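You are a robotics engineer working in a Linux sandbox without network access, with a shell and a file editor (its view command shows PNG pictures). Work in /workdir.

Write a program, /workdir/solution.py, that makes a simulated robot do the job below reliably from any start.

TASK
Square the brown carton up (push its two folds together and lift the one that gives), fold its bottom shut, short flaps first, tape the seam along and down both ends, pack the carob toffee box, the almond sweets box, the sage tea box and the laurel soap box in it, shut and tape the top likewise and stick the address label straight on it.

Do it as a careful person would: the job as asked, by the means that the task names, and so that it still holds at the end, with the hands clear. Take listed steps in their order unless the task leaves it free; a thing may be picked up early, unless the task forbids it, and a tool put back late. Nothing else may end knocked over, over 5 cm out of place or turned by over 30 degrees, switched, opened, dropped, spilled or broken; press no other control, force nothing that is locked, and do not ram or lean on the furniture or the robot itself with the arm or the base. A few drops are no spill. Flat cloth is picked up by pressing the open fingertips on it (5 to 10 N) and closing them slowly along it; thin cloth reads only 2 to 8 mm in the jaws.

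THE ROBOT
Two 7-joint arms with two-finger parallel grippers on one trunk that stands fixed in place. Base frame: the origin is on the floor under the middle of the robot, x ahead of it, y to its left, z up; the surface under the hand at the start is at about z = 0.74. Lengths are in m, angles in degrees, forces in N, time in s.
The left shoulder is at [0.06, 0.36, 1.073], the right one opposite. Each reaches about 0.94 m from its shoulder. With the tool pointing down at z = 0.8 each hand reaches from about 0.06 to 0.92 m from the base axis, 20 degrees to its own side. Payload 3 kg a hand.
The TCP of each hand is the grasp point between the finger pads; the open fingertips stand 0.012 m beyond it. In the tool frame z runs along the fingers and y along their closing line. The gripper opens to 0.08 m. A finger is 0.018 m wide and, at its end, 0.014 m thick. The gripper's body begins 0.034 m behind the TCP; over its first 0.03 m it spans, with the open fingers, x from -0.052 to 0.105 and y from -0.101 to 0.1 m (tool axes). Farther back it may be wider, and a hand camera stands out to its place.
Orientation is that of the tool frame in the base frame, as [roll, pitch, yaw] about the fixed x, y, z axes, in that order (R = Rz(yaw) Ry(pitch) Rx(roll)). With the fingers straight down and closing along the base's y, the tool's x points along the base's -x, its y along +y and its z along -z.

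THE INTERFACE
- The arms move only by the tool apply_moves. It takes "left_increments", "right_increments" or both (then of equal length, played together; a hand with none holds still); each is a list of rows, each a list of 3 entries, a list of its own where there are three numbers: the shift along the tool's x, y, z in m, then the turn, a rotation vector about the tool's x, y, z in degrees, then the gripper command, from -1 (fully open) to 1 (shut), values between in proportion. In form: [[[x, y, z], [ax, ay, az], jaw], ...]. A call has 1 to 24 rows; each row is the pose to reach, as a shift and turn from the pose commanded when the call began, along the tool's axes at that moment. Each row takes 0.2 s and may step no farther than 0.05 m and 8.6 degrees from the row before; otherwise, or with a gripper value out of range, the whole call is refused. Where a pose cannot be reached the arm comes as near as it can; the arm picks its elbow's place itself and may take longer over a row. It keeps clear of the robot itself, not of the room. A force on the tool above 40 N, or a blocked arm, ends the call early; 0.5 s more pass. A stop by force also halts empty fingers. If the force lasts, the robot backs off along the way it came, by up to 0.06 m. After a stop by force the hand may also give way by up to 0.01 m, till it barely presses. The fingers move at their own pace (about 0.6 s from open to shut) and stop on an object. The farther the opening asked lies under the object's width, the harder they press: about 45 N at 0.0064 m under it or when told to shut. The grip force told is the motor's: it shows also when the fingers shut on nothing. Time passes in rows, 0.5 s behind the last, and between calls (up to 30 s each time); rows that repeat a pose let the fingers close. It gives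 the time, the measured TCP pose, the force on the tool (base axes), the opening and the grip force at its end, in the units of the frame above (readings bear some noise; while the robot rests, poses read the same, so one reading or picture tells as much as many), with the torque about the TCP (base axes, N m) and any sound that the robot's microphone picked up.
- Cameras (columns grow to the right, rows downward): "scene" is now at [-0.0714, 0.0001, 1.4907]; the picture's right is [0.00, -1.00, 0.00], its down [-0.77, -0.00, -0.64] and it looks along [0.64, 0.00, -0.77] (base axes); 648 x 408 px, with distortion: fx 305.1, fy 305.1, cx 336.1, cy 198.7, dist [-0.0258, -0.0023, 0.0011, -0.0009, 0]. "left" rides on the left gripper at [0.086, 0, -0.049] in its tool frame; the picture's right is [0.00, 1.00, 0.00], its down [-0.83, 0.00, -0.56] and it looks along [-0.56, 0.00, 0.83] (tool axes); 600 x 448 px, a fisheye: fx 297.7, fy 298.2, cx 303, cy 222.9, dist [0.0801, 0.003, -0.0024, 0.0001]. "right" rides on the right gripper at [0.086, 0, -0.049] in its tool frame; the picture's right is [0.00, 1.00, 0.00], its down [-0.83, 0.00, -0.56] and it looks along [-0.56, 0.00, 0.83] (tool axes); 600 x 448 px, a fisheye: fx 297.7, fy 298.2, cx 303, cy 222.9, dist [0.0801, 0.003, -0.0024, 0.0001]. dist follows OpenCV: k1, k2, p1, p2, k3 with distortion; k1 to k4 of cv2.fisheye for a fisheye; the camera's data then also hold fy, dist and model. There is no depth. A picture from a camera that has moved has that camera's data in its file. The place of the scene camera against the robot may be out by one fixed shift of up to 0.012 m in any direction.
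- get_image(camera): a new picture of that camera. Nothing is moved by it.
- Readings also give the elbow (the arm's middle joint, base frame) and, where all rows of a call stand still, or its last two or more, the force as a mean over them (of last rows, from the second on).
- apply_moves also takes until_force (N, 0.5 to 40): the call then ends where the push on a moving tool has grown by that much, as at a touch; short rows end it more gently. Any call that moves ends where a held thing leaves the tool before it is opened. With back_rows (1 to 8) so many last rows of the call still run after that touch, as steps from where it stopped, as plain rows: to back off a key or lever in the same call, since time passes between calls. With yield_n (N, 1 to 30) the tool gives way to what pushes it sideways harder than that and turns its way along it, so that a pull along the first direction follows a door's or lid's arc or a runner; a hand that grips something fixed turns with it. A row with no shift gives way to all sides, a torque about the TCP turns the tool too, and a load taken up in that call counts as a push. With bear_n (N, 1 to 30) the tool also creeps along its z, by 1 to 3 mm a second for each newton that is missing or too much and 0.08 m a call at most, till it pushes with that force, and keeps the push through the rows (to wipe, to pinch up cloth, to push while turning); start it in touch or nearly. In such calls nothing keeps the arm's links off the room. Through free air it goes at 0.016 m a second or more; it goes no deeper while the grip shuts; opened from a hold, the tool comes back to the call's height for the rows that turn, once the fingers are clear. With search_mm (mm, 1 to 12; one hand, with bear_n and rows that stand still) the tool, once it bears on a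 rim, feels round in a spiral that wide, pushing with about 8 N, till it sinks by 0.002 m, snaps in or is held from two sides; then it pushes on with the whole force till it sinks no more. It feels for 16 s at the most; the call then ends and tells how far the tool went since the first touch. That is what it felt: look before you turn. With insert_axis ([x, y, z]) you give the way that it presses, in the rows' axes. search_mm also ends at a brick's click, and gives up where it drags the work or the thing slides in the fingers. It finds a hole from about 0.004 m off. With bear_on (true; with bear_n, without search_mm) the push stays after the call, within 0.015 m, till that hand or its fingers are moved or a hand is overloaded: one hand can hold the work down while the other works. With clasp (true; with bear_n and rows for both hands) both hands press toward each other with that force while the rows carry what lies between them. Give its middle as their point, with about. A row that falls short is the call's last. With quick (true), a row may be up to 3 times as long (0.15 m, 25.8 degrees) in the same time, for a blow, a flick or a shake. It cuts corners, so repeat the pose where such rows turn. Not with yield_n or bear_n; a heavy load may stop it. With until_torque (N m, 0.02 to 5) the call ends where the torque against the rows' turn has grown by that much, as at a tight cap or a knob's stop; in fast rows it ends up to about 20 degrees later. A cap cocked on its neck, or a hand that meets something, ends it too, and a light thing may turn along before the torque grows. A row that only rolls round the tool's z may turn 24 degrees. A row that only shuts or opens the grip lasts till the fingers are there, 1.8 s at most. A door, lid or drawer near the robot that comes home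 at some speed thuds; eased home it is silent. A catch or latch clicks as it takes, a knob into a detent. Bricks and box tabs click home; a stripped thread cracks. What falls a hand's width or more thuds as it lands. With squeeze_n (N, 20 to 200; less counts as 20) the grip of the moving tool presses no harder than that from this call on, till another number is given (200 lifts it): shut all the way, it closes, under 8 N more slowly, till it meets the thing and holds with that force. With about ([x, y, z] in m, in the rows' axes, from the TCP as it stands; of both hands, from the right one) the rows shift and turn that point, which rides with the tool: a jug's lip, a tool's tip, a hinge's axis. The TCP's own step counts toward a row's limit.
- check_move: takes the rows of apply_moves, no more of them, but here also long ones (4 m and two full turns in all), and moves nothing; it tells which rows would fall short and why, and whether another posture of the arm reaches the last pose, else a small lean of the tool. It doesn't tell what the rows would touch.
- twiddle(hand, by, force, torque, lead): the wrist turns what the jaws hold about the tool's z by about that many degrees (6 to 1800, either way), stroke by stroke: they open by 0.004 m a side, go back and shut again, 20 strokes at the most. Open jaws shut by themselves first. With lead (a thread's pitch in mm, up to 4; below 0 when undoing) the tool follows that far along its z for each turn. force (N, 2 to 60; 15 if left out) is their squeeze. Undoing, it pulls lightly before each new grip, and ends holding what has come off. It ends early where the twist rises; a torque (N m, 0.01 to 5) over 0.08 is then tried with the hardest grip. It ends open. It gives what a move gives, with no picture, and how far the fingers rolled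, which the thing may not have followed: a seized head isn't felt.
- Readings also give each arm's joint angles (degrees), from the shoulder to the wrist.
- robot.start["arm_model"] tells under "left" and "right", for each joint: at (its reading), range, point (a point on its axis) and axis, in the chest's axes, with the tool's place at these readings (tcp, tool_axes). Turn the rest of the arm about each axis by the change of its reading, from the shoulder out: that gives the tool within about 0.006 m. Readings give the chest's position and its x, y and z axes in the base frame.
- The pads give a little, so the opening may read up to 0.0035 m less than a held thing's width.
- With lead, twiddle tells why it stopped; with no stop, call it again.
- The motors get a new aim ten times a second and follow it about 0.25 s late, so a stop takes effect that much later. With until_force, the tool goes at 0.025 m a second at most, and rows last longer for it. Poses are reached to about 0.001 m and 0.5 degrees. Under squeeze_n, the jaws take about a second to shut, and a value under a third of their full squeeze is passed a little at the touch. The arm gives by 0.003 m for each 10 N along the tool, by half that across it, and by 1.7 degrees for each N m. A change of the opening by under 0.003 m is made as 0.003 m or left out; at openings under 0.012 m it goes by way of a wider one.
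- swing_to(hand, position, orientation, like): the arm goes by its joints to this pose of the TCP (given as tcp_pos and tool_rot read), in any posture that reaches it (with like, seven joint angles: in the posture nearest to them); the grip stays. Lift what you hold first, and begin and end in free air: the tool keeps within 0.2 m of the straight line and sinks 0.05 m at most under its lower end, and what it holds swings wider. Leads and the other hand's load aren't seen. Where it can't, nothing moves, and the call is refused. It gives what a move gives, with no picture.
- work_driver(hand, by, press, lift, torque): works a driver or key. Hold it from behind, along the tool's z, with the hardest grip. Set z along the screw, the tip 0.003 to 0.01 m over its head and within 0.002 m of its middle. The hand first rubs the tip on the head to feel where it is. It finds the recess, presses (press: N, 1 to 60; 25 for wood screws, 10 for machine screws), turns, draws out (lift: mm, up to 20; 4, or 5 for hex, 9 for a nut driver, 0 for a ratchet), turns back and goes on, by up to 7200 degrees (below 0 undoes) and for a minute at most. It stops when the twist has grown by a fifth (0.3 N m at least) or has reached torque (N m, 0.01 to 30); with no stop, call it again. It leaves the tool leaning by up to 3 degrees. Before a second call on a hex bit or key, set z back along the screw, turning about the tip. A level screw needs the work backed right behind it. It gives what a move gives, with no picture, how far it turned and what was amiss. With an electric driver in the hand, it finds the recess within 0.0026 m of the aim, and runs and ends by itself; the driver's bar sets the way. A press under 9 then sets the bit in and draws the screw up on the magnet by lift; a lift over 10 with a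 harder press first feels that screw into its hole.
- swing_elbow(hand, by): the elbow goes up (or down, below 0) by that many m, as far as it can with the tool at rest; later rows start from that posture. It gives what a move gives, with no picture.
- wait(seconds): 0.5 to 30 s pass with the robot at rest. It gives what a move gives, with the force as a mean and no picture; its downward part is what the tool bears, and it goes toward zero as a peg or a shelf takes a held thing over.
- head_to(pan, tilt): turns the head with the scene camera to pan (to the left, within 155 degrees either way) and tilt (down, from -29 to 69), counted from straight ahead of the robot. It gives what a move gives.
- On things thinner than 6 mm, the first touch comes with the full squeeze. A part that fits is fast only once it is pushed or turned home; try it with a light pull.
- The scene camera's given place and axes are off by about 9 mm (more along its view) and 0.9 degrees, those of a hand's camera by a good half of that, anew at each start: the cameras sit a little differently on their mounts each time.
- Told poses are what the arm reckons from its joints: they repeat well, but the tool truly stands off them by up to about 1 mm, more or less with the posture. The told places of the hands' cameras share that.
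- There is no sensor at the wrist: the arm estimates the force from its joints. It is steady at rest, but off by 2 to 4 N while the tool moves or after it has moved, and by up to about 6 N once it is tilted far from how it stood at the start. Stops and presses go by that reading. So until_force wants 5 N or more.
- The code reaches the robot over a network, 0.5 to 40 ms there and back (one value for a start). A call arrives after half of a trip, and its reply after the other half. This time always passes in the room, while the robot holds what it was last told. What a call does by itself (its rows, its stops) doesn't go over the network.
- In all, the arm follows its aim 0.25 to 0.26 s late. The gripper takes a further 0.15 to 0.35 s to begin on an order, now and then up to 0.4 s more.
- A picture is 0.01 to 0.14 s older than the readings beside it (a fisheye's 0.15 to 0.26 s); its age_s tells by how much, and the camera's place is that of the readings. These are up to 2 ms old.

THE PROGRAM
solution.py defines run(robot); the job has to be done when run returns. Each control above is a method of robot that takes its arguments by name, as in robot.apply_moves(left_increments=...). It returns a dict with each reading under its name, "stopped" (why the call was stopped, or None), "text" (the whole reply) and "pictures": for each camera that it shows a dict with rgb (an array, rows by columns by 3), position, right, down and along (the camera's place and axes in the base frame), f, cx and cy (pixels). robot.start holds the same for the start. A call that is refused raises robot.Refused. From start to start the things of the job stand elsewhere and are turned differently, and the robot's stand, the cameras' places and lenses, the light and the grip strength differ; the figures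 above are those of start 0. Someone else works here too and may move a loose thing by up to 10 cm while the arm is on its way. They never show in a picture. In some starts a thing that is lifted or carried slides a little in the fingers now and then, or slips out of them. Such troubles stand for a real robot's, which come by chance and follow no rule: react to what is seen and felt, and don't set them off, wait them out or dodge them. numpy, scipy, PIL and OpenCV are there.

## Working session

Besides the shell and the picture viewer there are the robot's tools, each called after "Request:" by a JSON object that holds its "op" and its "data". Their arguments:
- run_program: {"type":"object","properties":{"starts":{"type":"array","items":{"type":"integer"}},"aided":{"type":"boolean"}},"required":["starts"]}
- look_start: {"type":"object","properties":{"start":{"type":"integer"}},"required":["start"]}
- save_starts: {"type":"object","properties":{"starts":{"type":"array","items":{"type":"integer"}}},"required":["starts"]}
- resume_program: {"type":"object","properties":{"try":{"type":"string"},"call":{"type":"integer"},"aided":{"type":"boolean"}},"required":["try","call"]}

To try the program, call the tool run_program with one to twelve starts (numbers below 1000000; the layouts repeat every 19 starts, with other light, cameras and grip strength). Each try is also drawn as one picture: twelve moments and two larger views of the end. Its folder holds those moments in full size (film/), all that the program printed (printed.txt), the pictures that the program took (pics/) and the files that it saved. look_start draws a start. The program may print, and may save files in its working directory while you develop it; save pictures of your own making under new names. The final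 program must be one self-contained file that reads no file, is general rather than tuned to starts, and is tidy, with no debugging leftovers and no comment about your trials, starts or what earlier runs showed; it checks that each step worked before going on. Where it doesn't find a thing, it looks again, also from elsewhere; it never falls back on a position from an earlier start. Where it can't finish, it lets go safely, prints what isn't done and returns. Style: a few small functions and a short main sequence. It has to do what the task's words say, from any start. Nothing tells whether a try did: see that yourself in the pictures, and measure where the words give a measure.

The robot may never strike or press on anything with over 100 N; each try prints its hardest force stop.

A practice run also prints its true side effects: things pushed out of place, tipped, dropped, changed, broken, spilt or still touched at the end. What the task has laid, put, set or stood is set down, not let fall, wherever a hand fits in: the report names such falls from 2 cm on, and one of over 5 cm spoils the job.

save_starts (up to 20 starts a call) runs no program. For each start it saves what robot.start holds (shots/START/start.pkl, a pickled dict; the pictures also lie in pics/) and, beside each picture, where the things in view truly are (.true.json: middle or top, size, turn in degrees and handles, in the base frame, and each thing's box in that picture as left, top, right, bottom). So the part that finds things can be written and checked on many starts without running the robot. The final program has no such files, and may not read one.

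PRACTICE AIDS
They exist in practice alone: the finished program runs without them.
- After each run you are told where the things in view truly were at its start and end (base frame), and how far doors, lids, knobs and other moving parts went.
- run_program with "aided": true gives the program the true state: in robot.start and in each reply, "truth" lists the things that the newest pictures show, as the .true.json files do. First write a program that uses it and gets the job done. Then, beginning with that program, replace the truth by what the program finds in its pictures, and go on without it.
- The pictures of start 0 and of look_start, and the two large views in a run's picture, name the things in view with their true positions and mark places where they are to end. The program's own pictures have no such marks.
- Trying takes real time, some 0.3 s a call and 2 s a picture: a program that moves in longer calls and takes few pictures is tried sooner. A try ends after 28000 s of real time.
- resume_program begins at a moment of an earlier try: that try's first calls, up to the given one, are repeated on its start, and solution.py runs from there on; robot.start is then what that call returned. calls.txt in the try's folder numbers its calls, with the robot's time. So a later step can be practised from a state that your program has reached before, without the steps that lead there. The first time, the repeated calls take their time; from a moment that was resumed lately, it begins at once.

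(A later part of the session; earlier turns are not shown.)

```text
truly, at the start (base frame, m): brown carton middle [0.405, -0.175, 0.742], turned -90.0 degrees; carob toffee box middle [0.282, -0.033, 0.756], turned -5.0 degrees; brown carton inside top [0.365, -0.175, 0.818], turned -90.0 degrees; almond sweets box middle [0.29, 0.152, 0.758], turned -76.0 degrees; sage tea box middle [0.442, 0.012, 0.76], turned -52.0 degrees; laurel soap box middle [0.468, 0.212, 0.755], turned -92.0 degrees; address label middle [0.535, 0.08, 0.815], turned -90.0 degrees; label feeder middle [0.561, 0.08, 0.777], turned -90.0 degrees; brown carton back top flap middle [0.489, -0.325, 0.751], turned to 0.0 degrees (shut 90.0, open 0.0); brown carton back wall middle [0.405, -0.325, 0.751], turned to 178.0 degrees (shut 90.0, open 0.0); brown carton front top flap middle [0.489, -0.175, 0.742], turned to 0.0 degrees (shut 90.0, open 0.0); brown carton left top flap middle [0.485, -0.15, 0.748], turned to 0.0 degrees (shut 90.0, open 0.0); brown carton left wall middle [0.405, -0.15, 0.748], turned to 2.0 degrees (shut 90.0, open 0.0); brown carton back bottom flap middle [0.321, -0.325, 0.751], turned to 0.0 degrees (shut 90.0, open 0.0); brown carton front bottom flap middle [0.321, -0.175, 0.742], turned to 0.0 degrees (shut 90.0, open 0.0); brown carton left bottom flap middle [0.325, -0.15, 0.748], turned to 0.0 degrees (shut 90.0, open 0.0)
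truly, at the end (base frame, m): brown carton middle [0.422, -0.142, 0.861], turned -142.0 degrees; carob toffee box middle [0.582, 0.281, 0.756], turned 0.0 degrees; brown carton inside top [0.469, -0.203, 0.901], turned -142.0 degrees; almond sweets box middle [0.337, 0.18, 0.758], turned 180.0 degrees; sage tea box middle [0.462, 0.361, 0.76], turned 0.0 degrees; laurel soap box middle [0.468, 0.212, 0.755], turned -92.0 degrees; address label middle [0.535, 0.08, 0.815], turned -90.0 degrees; red tape gun middle [0.619, -0.086, 1.146], turned -27.0 degrees; brown carton back bottom flap middle [0.493, -0.244, 0.932], turned to 48.8 degrees (shut 90.0, open 0.0); brown carton right bottom flap middle [0.417, -0.244, 0.904], turned to 88.6 degrees (shut 90.0, open 0.0); brown carton front bottom flap middle [0.437, -0.162, 0.935], turned to 42.1 degrees (shut 90.0, open 0.0); brown carton right wall middle [0.386, -0.267, 0.861], turned to 87.6 degrees (shut 90.0, open 0.0); brown carton left bottom flap middle [0.516, -0.164, 0.904], turned to 88.4 degrees (shut 90.0, open 0.0); brown carton back wall middle [0.511, -0.267, 0.861], turned to 92.4 degrees (shut 90.0, open 0.0); brown carton left wall middle [0.547, -0.142, 0.861], turned to 87.6 degrees (shut 90.0, open 0.0); brown carton right top flap middle [0.386, -0.266, 0.782], turned to -0.0 degrees (shut 90.0, open 0.0)
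truly, parts that move: brown carton back top flap turns from 90 (shut) to 0 (open) degrees: 0 at the start, 0 to 6.4 on the way, 2.1 at the end; brown carton back wall turns from 90 (shut) to 0 (open) degrees: 178 at the start, 46.7 to 178 on the way, 92.4 at the end; brown carton front top flap turns from 90 (shut) to 0 (open) degrees: 0 at the start, -1.7 to 2.8 on the way, 0.5 at the end; brown carton left top flap turns from 90 (shut) to 0 (open) degrees: 0 at the start, 0 to 0 on the way, 0 at the end; brown carton left wall turns from 90 (shut) to 0 (open) degrees: 2 at the start, 2 to 133.3 on the way, 87.6 at the end; brown carton back bottom flap turns from 90 (shut) to 0 (open) degrees: 0 at the start, -45.7 to 90.2 on the way, 48.8 at the end; brown carton front bottom flap turns from 90 (shut) to 0 (open) degrees: 0 at the start, -44.7 to 90.2 on the way, 42.1 at the end; brown carton left bottom flap turns from 90 (shut) to 0 (open) degrees: 0 at the start, -0.3 to 106.8 on the way, 88.4 at the end
in tape GivenUp() ['a move was stopped (stopped in row 11 (right hand): the forc', 'the tape gun has slid in the hand', 'the tape gun has slid in the hand', 'the tape gun has slid in the hand', 'the tape gun has slid in the hand']

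start 42: the program ran to its end; ended at 775 s after 493 calls; force stops 3, the hardest at 52 N; side effects: pp carton right top is still touched; picture: runs/085_start42/film.png
truly, at the start (base frame, m): brown carton middle [0.405, -0.125, 0.742], turned -90.0 degrees; carob toffee box middle [0.296, 0.278, 0.756], turned 166.0 degrees; brown carton inside top [0.365, -0.125, 0.818], turned -90.0 degrees; almond sweets box middle [0.301, 0.123, 0.758], turned -172.0 degrees; sage tea box middle [0.426, 0.055, 0.76], turned -107.0 degrees; laurel soap box middle [0.419, 0.171, 0.755], turned 22.0 degrees; address label middle [0.535, 0.13, 0.815], turned -90.0 degrees; label feeder middle [0.561, 0.13, 0.777], turned -90.0 degrees; leaflet middle [0.809, -0.2, 0.873], turned -90.0 degrees; brown carton back top flap middle [0.489, -0.275, 0.751], turned to 0.0 degrees (shut 90.0, open 0.0); brown carton front top flap middle [0.489, -0.125, 0.742], turned to 0.0 degrees (shut 90.0, open 0.0); brown carton left top flap middle [0.485, -0.1, 0.748], turned to 0.0 degrees (shut 90.0, open 0.0); brown carton back wall middle [0.405, -0.275, 0.751], turned to 178.0 degrees (shut 90.0, open 0.0); brown carton left wall middle [0.405, -0.1, 0.748], turned to 2.0 degrees (shut 90.0, open 0.0); brown carton left bottom flap middle [0.325, -0.1, 0.748], turned to 0.0 degrees (shut 90.0, open 0.0); red tape gun middle [0.444, -0.506, 0.769], turned 10.0 degrees
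truly, at the end (base frame, m): brown carton middle [0.413, -0.095, 0.787], turned 34.0 degrees; carob toffee box middle [0.422, -0.179, 0.763], turned -145.0 degrees; brown carton inside top [0.456, -0.159, 0.748], turned 34.0 degrees; almond sweets box middle [0.423, -0.181, 0.797], turned -144.0 degrees; sage tea box middle [0.593, -0.108, 0.76], turned 145.0 degrees; laurel soap box middle [0.419, 0.171, 0.755], turned 22.0 degrees; address label middle [0.543, 0.14, 0.815], turned -99.0 degrees; brown carton right top flap middle [0.541, -0.101, 0.867], turned to 3.0 degrees (shut 90.0, open 0.0); brown carton right wall middle [0.543, -0.1, 0.787], turned to 87.5 degrees (shut 90.0, open 0.0); brown carton right bottom flap middle [0.512, -0.122, 0.746], turned to 89.8 degrees (shut 90.0, open 0.0); brown carton back top flap middle [0.52, -0.241, 0.86], turned to -45.7 degrees (shut 90.0, open 0.0); brown carton back wall middle [0.504, -0.219, 0.787], turned to 92.5 degrees (shut 90.0, open 0.0); brown carton back bottom flap middle [0.483, -0.187, 0.742], turned to 90.1 degrees (shut 90.0, open 0.0); brown carton front bottom flap middle [0.434, -0.127, 0.742], turned to 90.1 degrees (shut 90.0, open 0.0); brown carton front top flap middle [0.398, -0.073, 0.86], turned to -45.0 degrees (shut 90.0, open 0.0); leaflet middle [0.809, -0.2, 0.873], turned -90.0 degrees
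truly, parts that move: brown carton back top flap turns from 90 (shut) to 0 (open) degrees: 0 at the start, -64.6 to 6.5 on the way, -45.7 at the end; brown carton front top flap turns from 90 (shut) to 0 (open) degrees: 0 at the start, -72 to 2.4 on the way, -45 at the end; brown carton left top flap turns from 90 (shut) to 0 (open) degrees: 0 at the start, 0 to 1.3 on the way, 0.4 at the end; brown carton back wall turns from 90 (shut) to 0 (open) degrees: 178 at the start, 46.4 to 178 on the way, 92.5 at the end; brown carton left wall turns from 90 (shut) to 0 (open) degrees: 2 at the start, 2 to 133.6 on the way, 87.5 at the end; brown carton left bottom flap turns from 90 (shut) to 0 (open) degrees: 0 at the start, -0.2 to 107.8 on the way, 89.8 at the end; brown carton front bottom flap turns from 90 (shut) to 0 (open) degrees: 0 at the start, -45 to 90.3 on the way, 90.1 at the end; brown carton back bottom flap turns from 90 (shut) to 0 (open) degrees: 0 at the start, -45.1 to 90.4 on the way, 90.1 at the end
in pack GivenUp() ['the arms find no way to their next place', 'a move was stopped (stopped in row 5 (right hand): the held ', 'a move was stopped (stopped in row 8 (left hand): the force ', 'a move was stopped (stopped in row 8 (left hand): the force ', 'a move was stopped (stopped in row 8 (left hand): the force ']

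start 43: the program ran to its end; ended at 1037 s after 662 calls; force stops 0; side effects: none; picture: runs/085_start43/film.png
truly, at the start (base frame, m): brown carton middle [0.362, -0.209, 0.742], turned -68.0 degrees; carob toffee box middle [0.306, 0.054, 0.756], turned 44.0 degrees; brown carton inside top [0.326, -0.224, 0.818], turned -68.0 degrees; almond sweets box middle [0.49, 0.23, 0.758], turned 71.0 degrees; sage tea box middle [0.429, -0.015, 0.76], turned 95.0 degrees; laurel soap box middle [0.456, 0.092, 0.755], turned 122.0 degrees; address label middle [0.593, 0.069, 0.815], turned -79.0 degrees; label feeder middle [0.619, 0.074, 0.777], turned -79.0 degrees; brown carton back top flap middle [0.496, -0.316, 0.751], turned to 0.0 degrees (shut 90.0, open 0.0); brown carton back wall middle [0.418, -0.348, 0.751], turned to 178.0 degrees (shut 90.0, open 0.0); brown carton front top flap middle [0.44, -0.177, 0.742], turned to 0.0 degrees (shut 90.0, open 0.0); brown carton left top flap middle [0.427, -0.155, 0.748], turned to 0.0 degrees (shut 90.0, open 0.0); brown carton left wall middle [0.353, -0.185, 0.748], turned to 2.0 degrees (shut 90.0, open 0.0); brown carton back bottom flap middle [0.341, -0.379, 0.751], turned to 0.0 degrees (shut 90.0, open 0.0); brown carton left bottom flap middle [0.279, -0.215, 0.748], turned to 0.0 degrees (shut 90.0, open 0.0); brown carton front bottom flap middle [0.285, -0.24, 0.742], turned to 0.0 degrees (shut 90.0, open 0.0)
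truly, at the end (base frame, m): brown carton middle [0.415, -0.083, 0.787], turned 36.0 degrees; address label middle [0.485, -0.173, 0.835], turned 127.0 degrees; brown carton back top flap middle [0.488, -0.173, 0.833], turned to 90.3 degrees (shut 90.0, open 0.0); red tape gun middle [0.465, -0.53, 0.769], turned 8.0 degrees; brown carton left top flap middle [0.41, -0.18, 0.829], turned to 89.9 degrees (shut 90.0, open 0.0); label feeder middle [0.619, 0.074, 0.777], turned -79.0 degrees; brown carton back wall middle [0.51, -0.204, 0.787], turned to 92.5 degrees (shut 90.0, open 0.0); brown carton right top flap middle [0.515, -0.107, 0.829], turned to 89.9 degrees (shut 90.0, open 0.0); brown carton left wall middle [0.38, -0.203, 0.787], turned to 87.5 degrees (shut 90.0, open 0.0); brown carton front top flap middle [0.438, -0.114, 0.833], turned to 90.3 degrees (shut 90.0, open 0.0)
truly, parts that move: brown carton back top flap turns from 90 (shut) to 0 (open) degrees: 0 at the start, -63.1 to 90.3 on the way, 90.3 at the end; brown carton back wall turns from 90 (shut) to 0 (open) degrees: 178 at the start, 46.1 to 178 on the way, 92.5 at the end; brown carton front top flap turns from 90 (shut) to 0 (open) degrees: 0 at the start, -65.7 to 90.3 on the way, 90.3 at the end; brown carton left top flap turns from 90 (shut) to 0 (open) degrees: 0 at the start, 0 to 90.8 on the way, 89.9 at the end; brown carton left wall turns from 90 (shut) to 0 (open) degrees: 2 at the start, 2 to 133.9 on the way, 87.5 at the end; brown carton back bottom flap turns from 90 (shut) to 0 (open) degrees: 0 at the start, -45.4 to 90.3 on the way, 90 at the end; brown carton left bottom flap turns from 90 (shut) to 0 (open) degrees: 0 at the start, -0.5 to 107.8 on the way,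 89.7 at the end; brown carton front bottom flap turns from 90 (shut) to 0 (open) degrees: 0 at the start, -45.2 to 90.3 on the way, 90 at the end
DONE []

start 44: the program ran to its end; ended at 1773 s after 1074 calls; force stops 0; side effects: pp gun is still touched; picture: runs/085_start44/film.png
truly, at the start (base frame, m): brown carton middle [0.59, -0.213, 0.742], turned -79.0 degrees; carob toffee box middle [0.449, 0.021, 0.756], turned -71.0 degrees; brown carton inside top [0.551, -0.221, 0.818], turned -79.0 degrees; almond sweets box middle [0.53, 0.2, 0.758], turned -133.0 degrees; sage tea box middle [0.613, -0.042, 0.76], turned 147.0 degrees; laurel soap box middle [0.554, 0.068, 0.755], turned -16.0 degrees; address label middle [0.75, -0.03, 0.815], turned -81.0 degrees; brown carton back bottom flap middle [0.536, -0.376, 0.751], turned to 0.0 degrees (shut 90.0, open 0.0); brown carton back wall middle [0.618, -0.36, 0.751], turned to 178.0 degrees (shut 90.0, open 0.0); brown carton back top flap middle [0.701, -0.344, 0.751], turned to 0.0 degrees (shut 90.0, open 0.0); brown carton front bottom flap middle [0.507, -0.229, 0.742], turned to 0.0 degrees (shut 90.0, open 0.0); red tape gun middle [0.61, -0.625, 0.769], turned -14.0 degrees; brown carton left bottom flap middle [0.507, -0.204, 0.748], turned to 0.0 degrees (shut 90.0, open 0.0); brown carton left wall middle [0.585, -0.189, 0.748], turned to 2.0 degrees (shut 90.0, open 0.0); brown carton front top flap middle [0.672, -0.197, 0.742], turned to 0.0 degrees (shut 90.0, open 0.0); label feeder middle [0.775, -0.026, 0.777], turned -81.0 degrees
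truly, at the end (base frame, m): brown carton middle [0.433, -0.172, 0.787], turned 30.0 degrees; address label middle [0.75, -0.03, 0.815], turned -81.0 degrees; red tape gun middle [0.342, -0.312, 1.08], turned 31.0 degrees; brown carton right top flap middle [0.53, -0.206, 0.829], turned to 90.0 degrees (shut 90.0, open 0.0); brown carton back top flap middle [0.496, -0.269, 0.833], turned to 90.3 degrees (shut 90.0, open 0.0); brown carton front top flap middle [0.452, -0.205, 0.833], turned to 90.3 degrees (shut 90.0, open 0.0); brown carton right wall middle [0.562, -0.186, 0.787], turned to 87.4 degrees (shut 90.0, open 0.0); brown carton left top flap middle [0.418, -0.267, 0.829], turned to 90.0 degrees (shut 90.0, open 0.0); brown carton back wall middle [0.516, -0.302, 0.787], turned to 92.6 degrees (shut 90.0, open 0.0); brown carton left wall middle [0.386, -0.288, 0.787], turned to 87.4 degrees (shut 90.0, open 0.0); label feeder middle [0.775, -0.026, 0.777], turned -81.0 degrees; leaflet middle [0.897, -0.383, 0.873], turned -92.0 degrees
truly, parts that move: brown carton back bottom flap turns from 90 (shut) to 0 (open) degrees: 0 at the start, -45.7 to 90.3 on the way, 90 at the end; brown carton back wall turns from 90 (shut) to 0 (open) degrees: 178 at the start, 46.3 to 178 on the way, 92.6 at the end; brown carton back top flap turns from 90 (shut) to 0 (open) degrees: 0 at the start, -71.7 to 90.3 on the way, 90.3 at the end; brown carton front bottom flap turns from 90 (shut) to 0 (open) degrees: 0 at the start, -45.1 to 90.3 on the way, 90.1 at the end; brown carton left bottom flap turns from 90 (shut) to 0 (open) degrees: 0 at the start, -0.2 to 106.7 on the way, 89.7 at the end; brown carton left wall turns from 90 (shut) to 0 (open) degrees: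 2 at the start, 2 to 133.7 on the way, 87.4 at the end; brown carton front top flap turns from 90 (shut) to 0 (open) degrees: 0 at the start, -62.9 to 90.3 on the way, 90.3 at the end; brown carton left top flap turns from 90 (shut) to 0 (open) degrees: 0 at the start, 0 to 92.8 on the way, 90 at the end
in tape GivenUp() ['the tape does not hold the flaps down', 'the tape does not hold the flaps down', 'the tape does not hold the flaps down', 'the tape does not hold the flaps down', 'the tape does not hold the flaps down', 'the tape does not hold the flaps down', 'the tape does not hold the flaps down']

start 45: the program ran to its end; ended at 995 s after 641 calls; force stops 0; side effects: none; picture: runs/085_start45/film.png
truly, at the start (base frame, m): carob toffee box middle [0.38, 0.117, 0.756], turned -91.0 degrees; brown carton inside top [0.588, -0.158, 0.818], turned 177.0 degrees; almond sweets box middle [0.371, 0.218, 0.758], turned -93.0 degrees; sage tea box middle [0.556, 0.21, 0.76], turned 173.0 degrees; laurel soap box middle [0.469, 0.004, 0.755], turned -49.0 degrees; address label middle [0.635, 0.08, 0.815], turned -90.0 degrees; label feeder middle [0.661, 0.08, 0.777], turned -90.0 degrees; brown carton left top flap middle [0.607, -0.278, 0.748], turned to 0.0 degrees (shut 90.0, open 0.0); brown carton front top flap middle [0.582, -0.281, 0.742], turned to 0.0 degrees (shut 90.0, open 0.0); red tape gun middle [0.544, -0.556, 0.769], turned 10.0 degrees; brown carton left wall middle [0.611, -0.199, 0.748], turned to 2.0 degrees (shut 90.0, open 0.0); brown carton back top flap middle [0.432, -0.273, 0.751], turned to 0.0 degrees (shut 90.0, open 0.0); brown carton back wall middle [0.436, -0.189, 0.751], turned to 178.0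 degrees (shut 90.0, open 0.0); brown carton front bottom flap middle [0.591, -0.114, 0.742], turned to 0.0 degrees (shut 90.0, open 0.0); brown carton left bottom flap middle [0.615, -0.119, 0.748], turned to 0.0 degrees (shut 90.0, open 0.0); brown carton back bottom flap middle [0.441, -0.106, 0.751], turned to 0.0 degrees (shut 90.0, open 0.0)
truly, at the end (base frame, m): brown carton middle [0.412, -0.094, 0.787], turned 37.0 degrees; address label middle [0.485, -0.18, 0.835], turned 127.0 degrees; brown carton back top flap middle [0.486, -0.183, 0.833], turned to 90.3 degrees (shut 90.0, open 0.0); brown carton left top flap middle [0.408, -0.191, 0.829], turned to 90.0 degrees (shut 90.0, open 0.0); brown carton back wall middle [0.509, -0.214, 0.787], turned to 92.5 degrees (shut 90.0, open 0.0); red tape gun middle [0.55, -0.556, 0.769], turned 12.0 degrees; label feeder middle [0.661, 0.08, 0.777], turned -90.0 degrees; brown carton right top flap middle [0.512, -0.117, 0.829], turned to 90.0 degrees (shut 90.0, open 0.0); brown carton front top flap middle [0.435, -0.125, 0.833], turned to 90.3 degrees (shut 90.0, open 0.0); brown carton left wall middle [0.379, -0.215, 0.787], turned to 87.5 degrees (shut 90.0, open 0.0)
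truly, parts that move: brown carton left top flap turns from 90 (shut) to 0 (open) degrees: 0 at the start, 0 to 91.7 on the way, 90 at the end; brown carton front top flap turns from 90 (shut) to 0 (open) degrees: 0 at the start, -61.1 to 90.3 on the way, 90.3 at the end; brown carton left wall turns from 90 (shut) to 0 (open) degrees: 2 at the start, 2 to 133.7 on the way, 87.5 at the end; brown carton back top flap turns from 90 (shut) to 0 (open) degrees: 0 at the start, -73.6 to 90.3 on the way, 90.3 at the end; brown carton back wall turns from 90 (shut) to 0 (open) degrees: 178 at the start, 46.3 to 178 on the way, 92.5 at the end; brown carton front bottom flap turns from 90 (shut) to 0 (open) degrees: 0 at the start, -45 to 90.3 on the way, 90 at the end; brown carton left bottom flap turns from 90 (shut) to 0 (open) degrees: 0 at the start, -0.2 to 108.1 on the way, 89.7 at the end; brown carton back bottom flap turns from 90 (shut) to 0 (open) degrees: 0 at the start, -45.5 to 90.3 on the way, 90 at the end
DONE []

start 46: the program ran to its end; ended at 1031 s after 663 calls; force stops 0; side effects: none; picture: runs/085_start46/film.png
truly, at the start (base frame, m): brown carton middle [0.485, -0.14, 0.742], turned -119.0 degrees; carob toffee box middle [0.36, 0.062, 0.756], turned -75.0 degrees; brown carton inside top [0.451, -0.121, 0.818], turned -119.0 degrees; almond sweets box middle [0.424, 0.171, 0.758], turned 0.0 degrees; sage tea box middle [0.429, 0.303, 0.76], turned -130.0 degrees; laurel soap box middle [0.499, 0.069, 0.755], turned -133.0 degrees; address label middle [0.605, 0.061, 0.815], turned -87.0 degrees; label feeder middle [0.631, 0.063, 0.777], turned -87.0 degrees; brown carton left top flap middle [0.567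, -0.157, 0.748], turned to 0.0 degrees (shut 90.0, open 0.0); brown carton front top flap middle [0.558, -0.181, 0.742], turned to 0.0 degrees (shut 90.0, open 0.0); leaflet middle [0.81, -0.104, 0.873], turned -91.0 degrees; brown carton back top flap middle [0.485, -0.312, 0.751], turned to 0.0 degrees (shut 90.0, open 0.0); brown carton left wall middle [0.497, -0.118, 0.748], turned to 2.0 degrees (shut 90.0, open 0.0); brown carton back wall middle [0.412, -0.271, 0.751], turned to 178.0 degrees (shut 90.0, open 0.0); brown carton left bottom flap middle [0.428, -0.079, 0.748], turned to 0.0 degrees (shut 90.0, open 0.0); brown carton front bottom flap middle [0.412, -0.099, 0.742], turned to 0.0 degrees (shut 90.0, open 0.0)
truly, at the end (base frame, m): brown carton middle [0.384, -0.161, 0.787], turned 43.0 degrees; address label middle [0.464, -0.239, 0.835], turned 134.0 degrees; brown carton back top flap middle [0.468, -0.241, 0.833], turned to 90.2 degrees (shut 90.0, open 0.0); brown carton left top flap middle [0.391, -0.257, 0.829], turned to 89.9 degrees (shut 90.0, open 0.0); brown carton back wall middle [0.494, -0.269, 0.787], turned to 92.5 degrees (shut 90.0, open 0.0); brown carton right top flap middle [0.487, -0.172, 0.829], turned to 89.9 degrees (shut 90.0, open 0.0); brown carton front top flap middle [0.41, -0.189, 0.833], turned to 90.2 degrees (shut 90.0, open 0.0); red tape gun middle [0.545, -0.533, 0.769], turned -2.0 degrees; brown carton left wall middle [0.365, -0.284, 0.787], turned to 87.5 degrees (shut 90.0, open 0.0); brown carton right wall middle [0.513, -0.145, 0.787], turned to 87.5 degrees (shut 90.0, open 0.0)
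truly, parts that move: brown carton left top flap turns from 90 (shut) to 0 (open) degrees: 0 at the start, 0 to 92.9 on the way, 89.9 at the end; brown carton front top flap turns from 90 (shut) to 0 (open) degrees: 0 at the start, -62.7 to 90.3 on the way, 90.2 at the end; brown carton back top flap turns from 90 (shut) to 0 (open) degrees: 0 at the start, -66.9 to 90.3 on the way, 90.2 at the end; brown carton left wall turns from 90 (shut) to 0 (open) degrees: 2 at the start, 2 to 133.2 on the way, 87.5 at the end; brown carton back wall turns from 90 (shut) to 0 (open) degrees: 178 at the start, 46.8 to 178 on the way, 92.5 at the end; brown carton left bottom flap turns from 90 (shut) to 0 (open) degrees: 0 at the start, -0.1 to 107.8 on the way, 89.7 at the end; brown carton front bottom flap turns from 90 (shut) to 0 (open) degrees: 0 at the start, -45.2 to 90.3 on the way, 90 at the end; brown carton back bottom flap turns from 90 (shut) to 0 (open) degrees: 0 at the start, -45.5 to 90.3 on the way, 90 at the end
DONE ['a move was stopped (stopped in row 7 (left hand): the held t']

start 47: the program ran to its end; ended at 1138 s after 739 calls; force stops 1, the hardest at 40 N; side effects: none; picture: runs/085_start47/film.png
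truly, at the start (base frame, m): brown carton middle [0.385, -0.112, 0.742], turned -72.0 degrees; carob toffee box middle [0.375, 0.104, 0.756], turned 130.0 degrees; brown carton inside top [0.348, -0.124, 0.818], turned -72.0 degrees; almond sweets box middle [0.346, 0.261, 0.758], turned -72.0 degrees; sage tea box middle [0.552, 0.095, 0.76], turned 80.0 degrees; laurel soap box middle [0.452, 0.246, 0.755], turned 108.0 degrees; address label middle [0.586, 0.231, 0.815], turned -101.0 degrees; brown carton back top flap middle [0.512, -0.228, 0.751], turned to 0.0 degrees (shut 90.0, open 0.0); brown carton back wall middle [0.432, -0.254, 0.751], turned to 178.0 degrees (shut 90.0, open 0.0); label feeder middle [0.612, 0.226, 0.777], turned -101.0 degrees; red tape gun middle [0.498, -0.414, 0.769], turned 27.0 degrees; brown carton front top flap middle [0.465, -0.085, 0.742], turned to 0.0 degrees (shut 90.0, open 0.0); brown carton left top flap middle [0.453, -0.063, 0.748], turned to 0.0 degrees (shut 90.0, open 0.0); brown carton back bottom flap middle [0.353, -0.28, 0.751], turned to 0.0 degrees (shut 90.0, open 0.0); leaflet middle [0.817, -0.207, 0.873], turned -88.0 degrees; brown carton left wall middle [0.377, -0.088, 0.748], turned to 2.0 degrees (shut 90.0, open 0.0)
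truly, at the end (base frame, m): brown carton middle [0.408, -0.034, 0.787], turned 42.0 degrees; address label middle [0.441, -0.064, 0.835], turned 132.0 degrees; red tape gun middle [0.499, -0.41, 0.769], turned 28.0 degrees; label feeder middle [0.612, 0.226, 0.777], turned -101.0 degrees; brown carton back top flap middle [0.491, -0.115, 0.833], turned to 90.3 degrees (shut 90.0, open 0.0); brown carton left top flap middle [0.414, -0.13, 0.829], turned to 89.9 degrees (shut 90.0, open 0.0); brown carton back wall middle [0.517, -0.143, 0.787], turned to 92.5 degrees (shut 90.0, open 0.0); brown carton left wall middle [0.387, -0.157, 0.787], turned to 87.5 degrees (shut 90.0, open 0.0)
truly, parts that move: brown carton back top flap turns from 90 (shut) to 0 (open) degrees: 0 at the start, -67.6 to 90.3 on the way, 90.3 at the end; brown carton back wall turns from 90 (shut) to 0 (open) degrees: 178 at the start, 45.8 to 178 on the way, 92.5 at the end; brown carton front top flap turns from 90 (shut) to 0 (open) degrees: 0 at the start, -64.7 to 90.3 on the way, 90.3 at the end; brown carton left top flap turns from 90 (shut) to 0 (open) degrees: 0 at the start, 0 to 92.7 on the way, 89.9 at the end; brown carton back bottom flap turns from 90 (shut) to 0 (open) degrees: 0 at the start, -45.5 to 90.3 on the way, 90 at the end; brown carton left wall turns from 90 (shut) to 0 (open) degrees: 2 at the start, 2 to 134.2 on the way, 87.5 at the end; brown carton left bottom flap turns from 90 (shut) to 0 (open) degrees: 0 at the start, -0.2 to 108.6 on the way, 89.7 at the end; brown carton front bottom flap turns from 90 (shut) to 0 (open) degrees: 0 at the start, -44.9 to 90.3 on the way, 90 at the end
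DONE ['a move was stopped (stopped in row 5 (left hand): the held t', 'a move was stopped (stopped in row 13 (left hand): the held ', 'a move was stopped (stopped in row 5 (left hand): the held t']

start 48: the program ran to its end; ended at 1012 s after 640 calls; force stops 0; side effects: none; picture: runs/085_start48/film.png
truly, at the start (base frame, m): brown carton middle [0.416, -0.182, 0.742], turned -20.0 degrees; carob toffee box middle [0.502, 0.068, 0.756], turned -11.0 degrees; brown carton inside top [0.403, -0.219, 0.818], turned -20.0 degrees; almond sweets box middle [0.393, 0.173, 0.758], turned -2.0 degrees; sage tea box middle [0.381, 0.028, 0.76], turned -57.0 degrees; laurel soap box middle [0.513, 0.166, 0.755], turned 71.0 degrees; address label middle [0.631, 0.048, 0.815], turned -74.0 degrees; label feeder middle [0.656, 0.055, 0.777], turned -74.0 degrees; brown carton back wall middle [0.557, -0.234, 0.751], turned to 178.0 degrees (shut 90.0, open 0.0); brown carton back bottom flap middle [0.528, -0.313, 0.751], turned to 0.0 degrees (shut 90.0, open 0.0); brown carton back top flap middle [0.586, -0.156, 0.751], turned to 0.0 degrees (shut 90.0, open 0.0); brown carton front bottom flap middle [0.387, -0.261, 0.742], turned to 0.0 degrees (shut 90.0, open 0.0); brown carton right top flap middle [0.608, -0.168, 0.744], turned to -0.0 degrees (shut 90.0, open 0.0); brown carton left wall middle [0.393, -0.173, 0.748], turned to 2.0 degrees (shut 90.0, open 0.0); brown carton left bottom flap middle [0.365, -0.248, 0.748], turned to 0.0 degrees (shut 90.0, open 0.0); brown carton front top flap middle [0.446, -0.103, 0.742], turned to 0.0 degrees (shut 90.0, open 0.0)
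truly, at the end (base frame, m): brown carton middle [0.411, -0.117, 0.787], turned 37.0 degrees; address label middle [0.441, -0.145, 0.835], turned 127.0 degrees; brown carton back top flap middle [0.485, -0.205, 0.833], turned to 90.2 degrees (shut 90.0, open 0.0); brown carton left top flap middle [0.408, -0.213, 0.829], turned to 89.9 degrees (shut 90.0, open 0.0); brown carton back wall middle [0.508, -0.235, 0.787], turned to 92.5 degrees (shut 90.0, open 0.0); red tape gun middle [0.495, -0.538, 0.769], turned 4.0 degrees; brown carton right top flap middle [0.511, -0.139, 0.829], turned to 89.9 degrees (shut 90.0, open 0.0); brown carton front top flap middle [0.434, -0.147, 0.833], turned to 90.3 degrees (shut 90.0, open 0.0); brown carton left wall middle [0.378, -0.237, 0.787], turned to 87.5 degrees (shut 90.0, open 0.0)
truly, parts that move: brown carton back wall turns from 90 (shut) to 0 (open) degrees: 178 at the start, 46.2 to 178 on the way, 92.5 at the end; brown carton back bottom flap turns from 90 (shut) to 0 (open) degrees: 0 at the start, -46 to 90.3 on the way, 90 at the end; brown carton back top flap turns from 90 (shut) to 0 (open) degrees: 0 at the start, -64.1 to 90.3 on the way, 90.2 at the end; brown carton front bottom flap turns from 90 (shut) to 0 (open) degrees: 0 at the start, -45 to 90.3 on the way, 90 at the end; brown carton right top flap turns from 90 (shut) to 0 (open) degrees: -0 at the start, -0.1 to 90.6 on the way, 89.9 at the end; brown carton left wall turns from 90 (shut) to 0 (open) degrees: 2 at the start, 2 to 133.8 on the way, 87.5 at the end; brown carton left bottom flap turns from 90 (shut) to 0 (open) degrees: 0 at the start, -0.1 to 107.5 on the way, 89.7 at the end; brown carton front top flap turns from 90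 (shut) to 0 (open) degrees: 0 at the start, -62.6 to 90.3 on the way, 90.3 at the end
DONE ['a move was stopped (stopped in row 12 (right hand): the held']

start 49: the program ran to its end; ended at 1268 s after 783 calls; force stops 0; side effects: none; picture: runs/085_start49/film.png
truly, at the start (base frame, m): brown carton middle [0.361, -0.209, 0.742], turned -4.0 degrees; carob toffee box middle [0.318, 0.047, 0.756], turned 163.0 degrees; brown carton inside top [0.359, -0.248, 0.818], turned -4.0 degrees; almond sweets box middle [0.304, 0.174, 0.758], turned 144.0 degrees; sage tea box middle [0.423, -0.002, 0.76], turned -170.0 degrees; laurel soap box middle [0.412, 0.171, 0.755], turned -77.0 degrees; address label middle [0.59, 0.021, 0.815], turned -82.0 degrees; brown carton left bottom flap middle [0.331, -0.287, 0.748], turned to 0.0 degrees (shut 90.0, open 0.0); brown carton front bottom flap middle [0.355, -0.292, 0.742], turned to 0.0 degrees (shut 90.0, open 0.0); brown carton back bottom flap middle [0.505, -0.303, 0.751], turned to 0.0 degrees (shut 90.0, open 0.0); brown carton left wall middle [0.336, -0.207, 0.748], turned to 2.0 degrees (shut 90.0, open 0.0); brown carton back wall middle [0.511, -0.219, 0.751], turned to 178.0 degrees (shut 90.0, open 0.0); red tape gun middle [0.439, -0.521, 0.769], turned 3.0 degrees; label feeder middle [0.616, 0.024, 0.777], turned -82.0 degrees; brown carton left top flap middle [0.342, -0.127, 0.748], turned to 0.0 degrees (shut 90.0, open 0.0); brown carton front top flap middle [0.367, -0.125, 0.742], turned to 0.0 degrees (shut 90.0, open 0.0)
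truly, at the end (base frame, m): brown carton middle [0.42, -0.117, 0.787], turned 32.0 degrees; address label middle [0.483, -0.212, 0.835], turned 123.0 degrees; brown carton back top flap middle [0.487, -0.211, 0.833], turned to 90.3 degrees (shut 90.0, open 0.0); brown carton left top flap middle [0.409, -0.213, 0.829], turned to 90.0 degrees (shut 90.0, open 0.0); brown carton back wall middle [0.508, -0.243, 0.787], turned to 92.5 degrees (shut 90.0, open 0.0); red tape gun middle [0.446, -0.521, 0.769], turned 4.0 degrees; brown carton right top flap middle [0.519, -0.147, 0.829], turned to 90.0 degrees (shut 90.0, open 0.0); brown carton front top flap middle [0.441, -0.149, 0.833], turned to 90.3 degrees (shut 90.0, open 0.0); label feeder middle [0.616, 0.024, 0.777], turned -82.0 degrees; brown carton left wall middle [0.378, -0.235, 0.787], turned to 87.5 degrees (shut 90.0, open 0.0); brown carton right wall middle [0.55, -0.126, 0.787], turned to 87.5 degrees (shut 90.0, open 0.0)
truly, parts that move: brown carton left bottom flap turns from 90 (shut) to 0 (open) degrees: 0 at the start, -0.3 to 106.1 on the way, 89.7 at the end; brown carton front bottom flap turns from 90 (shut) to 0 (open) degrees: 0 at the start, -45.1 to 90.3 on the way, 90 at the end; brown carton back bottom flap turns from 90 (shut) to 0 (open) degrees: 0 at the start, -45.8 to 90.3 on the way, 90 at the end; brown carton left wall turns from 90 (shut) to 0 (open) degrees: 2 at the start, 2 to 133.7 on the way, 87.5 at the end; brown carton back wall turns from 90 (shut) to 0 (open) degrees: 178 at the start, 46.3 to 178 on the way, 92.5 at the end; brown carton left top flap turns from 90 (shut) to 0 (open) degrees: 0 at the start, 0 to 90.9 on the way, 90 at the end; brown carton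 front top flap turns from 90 (shut) to 0 (open) degrees: 0 at the start, -68.5 to 90.3 on the way, 90.3 at the end; brown carton back top flap turns from 90 (shut) to 0 (open) degrees: 0 at the start, -74.6 to 90.3 on the way, 90.3 at the end
DONE ['there is no room for the almond sweets box', 'the almond sweets box is not in the hand', 'the tape does not go down the end']
```

```bash
cd /workdir && for s in 38 39 44; do echo == $s; grep -B1 "FAILED the tape does not hold" runs/085_start$s/log.txt | cut -c1-200; done; echo; echo ALL looks after tape; for r in runs/08[015]_start*; do echo $r $(grep -B1 "^STEP \(8\|15\) " $r/log.txt | grep look | sed 's/.*\[ *\([-0-9]* *[-0-9]* *[-0-9]* *[-0-9]* *[-0-9]*\)\] sh\([0-9.]*\).*/[\1] \2/'); done
```

```text
== 38
  look top (0.469,-0.223,-147) [94 71 86 40 86] sh0.97 err[3 1] yaw0.8 tilt90 bb90 bt90 fb90 ft90 lb90 lt90 lw88 rb90 rt90 1s
  FAILED the tape does not hold the flaps down run:1910 insist:1442 tape:1731 ['3.50 l0r0'] [0.42, 0.99, 0.91, 0.97]
== 39
  look bottom (0.435,-0.236,-133) [87 58 87 46 86] sh0.96 err[-4 2] yaw-0.2 tilt90 bb90 fb90 lb90 lw88 rb90 1s
  FAILED the tape does not hold the flaps down run:1910 insist:1442 tape:1731 ['3.52 l0r0'] [0.8, 1.0, 0.91, 0.96]
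--
  look bottom (0.434,-0.237,-133) [87 60 87 46 86] sh0.96 err[-3 1] yaw0.1 tilt90 bb90 fb90 lb90 lw88 rb90 1s
  FAILED the tape does not hold the flaps down run:1910 insist:1442 tape:1731 ['3.53 r0l0'] [0.96, 0.96, 0.92, 0.96]
--
  look bottom (0.434,-0.239,-133) [88 57 86 46 86] sh0.97 err[-4 1] yaw-0.2 tilt90 bb90 fb90 lb90 lw88 rb90 1s
  FAILED the tape does not hold the flaps down run:1910 insist:1442 tape:1731 ['3.53 l0r0'] [0.96, 0.96, 0.92, 0.97]
--
  look bottom (0.431,-0.241,-133) [88 61 87 46 86] sh0.96 err[-4 1] yaw-0.9 tilt90 bb90 fb90 lb90 lw88 rb90 1s
  FAILED the tape does not hold the flaps down run:1910 insist:1442 tape:1731 ['3.53 r0l0'] [0.97, 0.96, 0.9, 0.96]
== 44
  look bottom (0.476,-0.237,-148) [89 61 86 44 86] sh0.91 err[-5 1] yaw-0.9 tilt90 bb90 fb90 lb90 lw88 rb90 1s
  FAILED the tape does not hold the flaps down run:1910 insist:1442 tape:1731 ['3.56 r0l0'] [0.81, 0.97, 0.84, 0.91]
--
  look bottom (0.474,-0.238,-147) [88 64 86 44 86] sh0.93 err[-4 2] yaw-0.5 tilt90 bb90 fb90 lb90 lw88 rb90 1s
  FAILED the tape does not hold the flaps down run:1910 insist:1442 tape:1731 ['3.31 r0l0'] [0.91, 0.98, 0.87, 0.93]
--
  look bottom (0.471,-0.239,-148) [88 64 86 44 86] sh0.94 err[-3 1] yaw-0.3 tilt90 bb90 fb90 lb90 lw88 rb90 1s
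  FAILED the tape does not hold the flaps down run:1910 insist:1442 tape:1731 ['3.47 r0l0'] [0.93, 0.98, 0.88, 0.94]
--
  look top (0.471,-0.232,-149) [94 68 86 40 86] sh0.87 err[4 3] yaw0.2 tilt90 bb90 bt90 fb90 ft90 lb90 lt90 lw88 rb90 rt90 1s
  FAILED the tape does not hold the flaps down run:1910 insist:1442 tape:1731 ['3.59 r0l0'] [0.59, 0.95, 0.76, 0.87]
--
  look top (0.472,-0.233,-149) [94 67 86 40 86] sh0.86 err[4 3] yaw0.3 tilt90 bb90 bt90 fb90 ft90 lb90 lt90 lw88 rb90 rt90 1s
  FAILED the tape does not hold the flaps down run:1910 insist:1442 tape:1731 ['3.58 r0l0'] [0.87, 0.93, 0.75, 0.86]
--
  look top (0.472,-0.234,-150) [94 66 86 40 86] sh0.87 err[3 3] yaw-0.3 tilt90 bb90 bt90 fb90 ft90 lb90 lt90 lw87 rb90 rt90 1s
  FAILED the tape does not hold the flaps down run:1910 insist:1442 tape:1731 ['3.59 l0r0'] [0.81, 0.94, 0.75, 0.87]
--
  look top (0.473,-0.235,-150) [94 69 86 40 86] sh0.87 err[3 3] yaw-0.1 tilt90 bb90 bt90 fb90 ft90 lb90 lt90 lw87 rb90 rt90 1s
  FAILED the tape does not hold the flaps down run:1910 insist:1442 tape:1731 ['3.57 r0l0'] [0.87, 0.94, 0.73, 0.87]

ALL looks after tape
runs/080_start1 [88 93 90 90 95] 0.76 [94 90 90 95 90] 0.70
runs/080_start11 [88 100 91 100 90] 0.74 [92 92 91 98 90] 0.72
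runs/080_start12 [88 90 90 90 90] 0.98 [93 90 86 97 90] 0.97
runs/080_start14
runs/080_start15 [89 90 90 89 90] 0.98 [91 90 88 95 90] 0.94
runs/080_start16 [88 90 90 96 90] 0.98 [94 90 116 106 90] 0.74
runs/080_start17 [86 92 90 98 90] 0.91
runs/080_start18 [88 93 90 90 90] 0.89 [93 90 106 104 90] 0.70
runs/080_start3
runs/080_start6 [88 92 90 90 90] 0.82 [93 90 90 89 90] 0.88
runs/080_start8
runs/080_start9 [87 90 90 90 90] 0.89 [92 90 109 106 90] 0.98
runs/081_start14 [87 90 97 105 90] 0.93 [93 90 115 107 90] 0.84
runs/081_start19 [88 92 90 94 90] 0.87 [93 90 106 105 90] 0.80
runs/081_start21 [87 95 90 92 90] 0.98 [92 90 98 100 90] 0.93
runs/081_start23 [87 95 90 90 90] 0.92 [94 90 97 104 90] 0.70
runs/081_start24 [86 90 90 105 90] 0.94 [93 90 94 101 90] 0.93
runs/081_start26 [87 89 90 90 90] 0.89 [94 90 90 96 90] 0.92
runs/081_start29 [88 98 90 91 90] 0.86 [93 90 100 104 90] 0.82
runs/081_start3 [88 90 90 92 90] 0.90 [93 90 114 106 90] 0.87
runs/081_start31 [88 88 90 90 90] 0.97 [92 90 91 102 90] 0.98
runs/081_start32 [88 99 90 90 90] 0.77
runs/081_start36 [88 91 90 105 90] 0.80 [93 91 90 89 90] 0.72
runs/081_start8 [84 92 90 90 97] 0.88 [93 90 112 105 90] 0.63
runs/085_start38 [90 92 90 90 90] 0.96 [91 90 90 89 90] 0.97
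runs/085_start39
runs/085_start40 [88 95 90 90 90] 0.88 [93 90 100 102 90] 0.92
runs/085_start41
runs/085_start42 [87 90 90 98 90] 0.98
runs/085_start43 [89 88 90 90 90] 0.99 [92 90 90 91 90] 0.94
runs/085_start44 [87 91 90 90 90] 0.91
runs/085_start45 [87 91 90 90 90] 0.98 [92 90 90 101 90] 0.83
runs/085_start46 [87 89 90 85 90] 0.98 [93 90 97 103 90] 0.92
runs/085_start47 [87 90 90 97 90] 0.99 [92 90 90 91 90] 0.96
runs/085_start48 [89 90 90 90 90] 0.77 [93 90 110 101 90] 0.72
runs/085_start49 [88 95 92 105 90] 0.75 [93 91 90 89 90] 0.67
```

```bash
cd /workdir && cat src/camera.py
```

```text
CAMERAS = (*HANDS, "scene")
HUES = [("table", 0, 0), ("grey", 0.15, 0.08), ("grey", 0.07, 0.2), ("grey", 0.2, -0.04), ("card", 0.36, -0.2), ("orange", 0.54, -0.62),
        ("red", 1.1, 0.02), ("red", 0.8, 0.03), ("carob toffee box", 0.57, -0.28), ("almond sweets box", 0.75, 0.25),
        ("laurel soap box", -0.27, 0.42), ("sage tea box", -0.1, -0.45)]


def nudge(values):
    return pose(values[:3], Rotation.from_rotvec(values[3:]).as_matrix())


class View:
    """A picture with its camera; colours are told by how they differ from the table's green."""

    def __init__(self, shot, camera, mount=np.eye(4)):
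        axes = np.column_stack([shot["right"], shot["down"], shot["along"]])
        self.camera = camera
        self.told = pose(shot["position"], Rotation.from_matrix(axes).as_matrix())
        self.pose = self.told @ mount
        self.lens = np.array([[shot["f"], 0, shot["cx"]], [0, shot.get("fy", shot["f"]), shot["cy"]], [0, 0, 1]], float)
        self.dist = np.array(shot.get("dist", [0] * 5), float)
        self.model = cv2.fisheye if shot.get("model") == "fisheye" else cv2
        self.rgb = cv2.GaussianBlur(np.asarray(shot["rgb"], np.float32), (0, 0), 0.6)
        logs = np.log(self.rgb + 8)
        hue = logs[..., ::2] - logs[..., 1:2]
        green = (hue.sum(-1) < -0.15) & (hue[..., 0] < 0.04) & (hue[..., 1] < 0.06)
        self.green = np.median(logs[green], 0) if green.any() else logs.mean((0, 1))
        self.light = (logs - self.green).min(-1)
        hue = hue - (self.green[::2] - self.green[1])
        self.kinds = np.argmin([np.hypot(hue[..., 0] - r, hue[..., 1] - b) for _, r, b in HUES], 0)
        self.card = self.outline(hue)

    def mask(self, *names):
        return np.array([name in names for name, _, _ in HUES], np.uint8)[self.kinds]

    def pixels(self, points):
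        local = (np.asarray(points, float) - self.pose[:3, 3]) @ self.pose[:3, :3]
        local[..., 2] = np.maximum(local[..., 2], 0.45 * np.linalg.norm(local[..., :2], axis=-1))
        flat = self.model.projectPoints(local.reshape(-1, 1, 3), np.zeros(3), np.zeros(3), self.lens, self.dist)[0]
        return flat.reshape(*local.shape[:-1], 2).astype(np.float32)

    def rays(self, pixels):
        """Directions of pixels in the camera's axes."""
        flat = self.model.undistortPoints(np.asarray(pixels, float).reshape(-1, 1, 2), self.lens, self.dist).reshape(-1, 2)
        rays = np.column_stack([flat, np.ones(len(flat))])
        return rays / np.linalg.norm(rays, axis=1, keepdims=True)

    def at_height(self, rays, z):
        """Where rays meet a level plane."""
        rays, eye = rays @ self.pose[:3, :3].T, self.pose[:3, 3]
        return eye + rays * ((z - eye[2]) / np.minimum(rays[:, 2:], -0.05))

    def sample(self, image, points):
        """Values of an image at points of the base frame; 0 where they are out of view."""
        px = np.atleast_3d(self.pixels(points).T).T
        return cv2.remap(image, px, None, cv2.INTER_NEAREST).reshape(np.shape(points)[:-1])

    def outline(self, hue):
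        """Rays, finer than a pixel, along which the table meets card."""
        table = cv2.medianBlur(self.mask("table"), 3)
        rows, columns = np.nonzero(table > cv2.erode(table, np.ones((3, 3))))
        soft = cv2.GaussianBlur(table.astype(np.float32), (0, 0), 2)
        normal = np.column_stack([g[rows, columns] for g in np.gradient(soft)[::-1]])
        normal /= np.linalg.norm(normal, axis=1, keepdims=True) + 1e-9
        px = (np.column_stack([columns, rows])[:, None] + np.linspace(-5, 3, 17)[:, None] * normal[:, None]).astype(np.float32)[:30000]
        others = np.exp(self.green + [[0.36, 0, -0.2], [0.15, 0, 0.08]]) - 8
        across = np.cross(*others).astype(np.float32)
        profile = cv2.remap(self.rgb @ across / (across @ (np.exp(self.green) - 8)), px, None, cv2.INTER_LINEAR)[:, 4:]
        level = profile[:, -2:].mean(1, keepdims=True)
        within = cv2.remap(hue, px[:, :4], None, cv2.INTER_LINEAR).mean(1)
        good = (np.hypot(*(within - [0.31, -0.15]).T) < 0.108) & (level[:, 0] > 0.4) & (profile[:, 0] < 0.3 * level[:, 0])
        share = np.clip(profile / np.maximum(level, 0.1), -0.2, 1.2).sum(1, keepdims=True)
        found = (px[:, -1] + normal[:30000] * (0.25 - 0.5 * share))[good]
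        return self.rays(found[::1 + len(found) // 400]) if len(found) else np.zeros((0, 3))

    def blobs(self, mask, z):
        """Level pose, length and width of each whole patch of a mask, taken to lie at a height."""
        found = []
        for rim in cv2.findContours(mask, cv2.RETR_EXTERNAL, cv2.CHAIN_APPROX_NONE)[0]:
            if len(rim) < 20 or rim.min() < 2 or (rim.max(0) > np.array(mask.shape[::-1]) - 3).any():
                continue
            m = cv2.moments(cv2.convexHull((self.at_height(self.rays(rim), z)[:, :2] * 1000).astype(np.float32)))
            if m["m00"] > 200:
                spreads, axes = np.linalg.eigh(np.array([[m["mu20"], m["mu11"]], [m["mu11"], m["mu02"]]]) / m["m00"])
                middle = np.array([m["m10"], m["m01"]]) / m["m00"] / 1000
                found.append((level(*middle, z, bearing(axes[:, 1])), *(0.004 * np.sqrt(np.abs(spreads[::-1])))))
        return found


def silhouette_misses(solids, eye, rays):
    """By how many pixels each ray passes outside a set of convex solids."""
    rays, misses = rays @ eye[:3, :3].T, []
    for corners in solids - eye[:3, 3]:
        flat = corners[:, :2] / np.maximum(-corners[:, 2:], 0.01)
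        ring = corners[cv2.convexHull(flat.astype(np.float32), returnPoints=False)[:, 0]]
        normals = np.cross(ring, np.roll(ring, -1, 0))
        misses.append((rays @ (normals / np.linalg.norm(normals, axis=1, keepdims=True)).T).max(1))
    return 300 * np.min(misses, 0)


def fit(misses, guess, spread, scales=(12, 3, 1)):
    """Values near a guess that make most misses small."""
    values = np.array(guess, float)
    for scale in scales:
        for _ in range(5):
            now = misses(values)
            slopes = np.column_stack([(misses(values + 0.01 * s) - now) / 0.01 for s in np.diag(spread)])
            weighted = slopes.T / (scale ** 2 + now ** 2) / 4
            values -= spread * np.linalg.solve(weighted @ slopes + np.eye(len(values)), weighted @ now + (values - guess) / spread)
    return values


ON_FLAPS, ON_END, ON_BOTTOM = 0.862, 0.844, 0.7875
BOTTOM_RIM, TOP_RIM = ON_FLAPS + HIGH / 2, ON_BOTTOM + HIGH / 2
CORNERS = np.array([[i, j, k] for i in (0, 1) for j in (0, 1) for k in (0, 1)])


def panels(T, square, upper=(0, 0, 0, 0), lower=0):
    """Corners of the carton's walls and flaps, about the middle of its tube; flaps count from the side -y on, leftward."""
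    sides = np.array([0.2 * X, 0.15 * turn(Z, square) @ X])
    start, solids = -sides.sum(0) / 2, []
    for k, side in enumerate([*sides, *-sides]):
        along, half = unit(side), 0.0455 - 0.004 * (k % 2)
        out = np.array([along[1], -along[0], 0])
        solids.append(start - 0.001 * along - half * Z + CORNERS @ [side + 0.002 * along, CARD * out, 2 * half * Z])
        for up, angle in ((Z, np.radians(upper[k])), (-Z, np.radians(lower))):
            way, face = up * np.cos(angle) - out * np.sin(angle), out * np.cos(angle) + up * np.sin(angle)
            solids.append(start + 0.002 * along + half * up + CORNERS @ [side - 0.004 * along, CARD * face, (FLAP + 0.0015) * way])
        start = start + side
    return np.array(solids) @ T[:3, :3].T + T[:3, 3]


def lying(x, y, yaw, square):
    """The carton's panels while it lies on a long wall, whose middle and heading are given."""
    middle = 0.075 * np.array([np.cos(np.radians(square)), 0, np.sin(np.radians(square))])
    return panels(level(x, y, TABLE + CARD, yaw) @ pose(middle, turn(X, 90)), square)


def standing(z, lower, x, y, yaw, square, *upper):
    """The carton's panels while its middle is at a height and its lower flaps are at an angle."""
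    return panels(level(x, y, z, yaw), square, upper, lower)


def on_end(x, y, yaw):
    return panels(level(x, y, ON_END, yaw) @ pose([0, 0, 0], turn(Y, -90)), 90, (90,) * 4)
```

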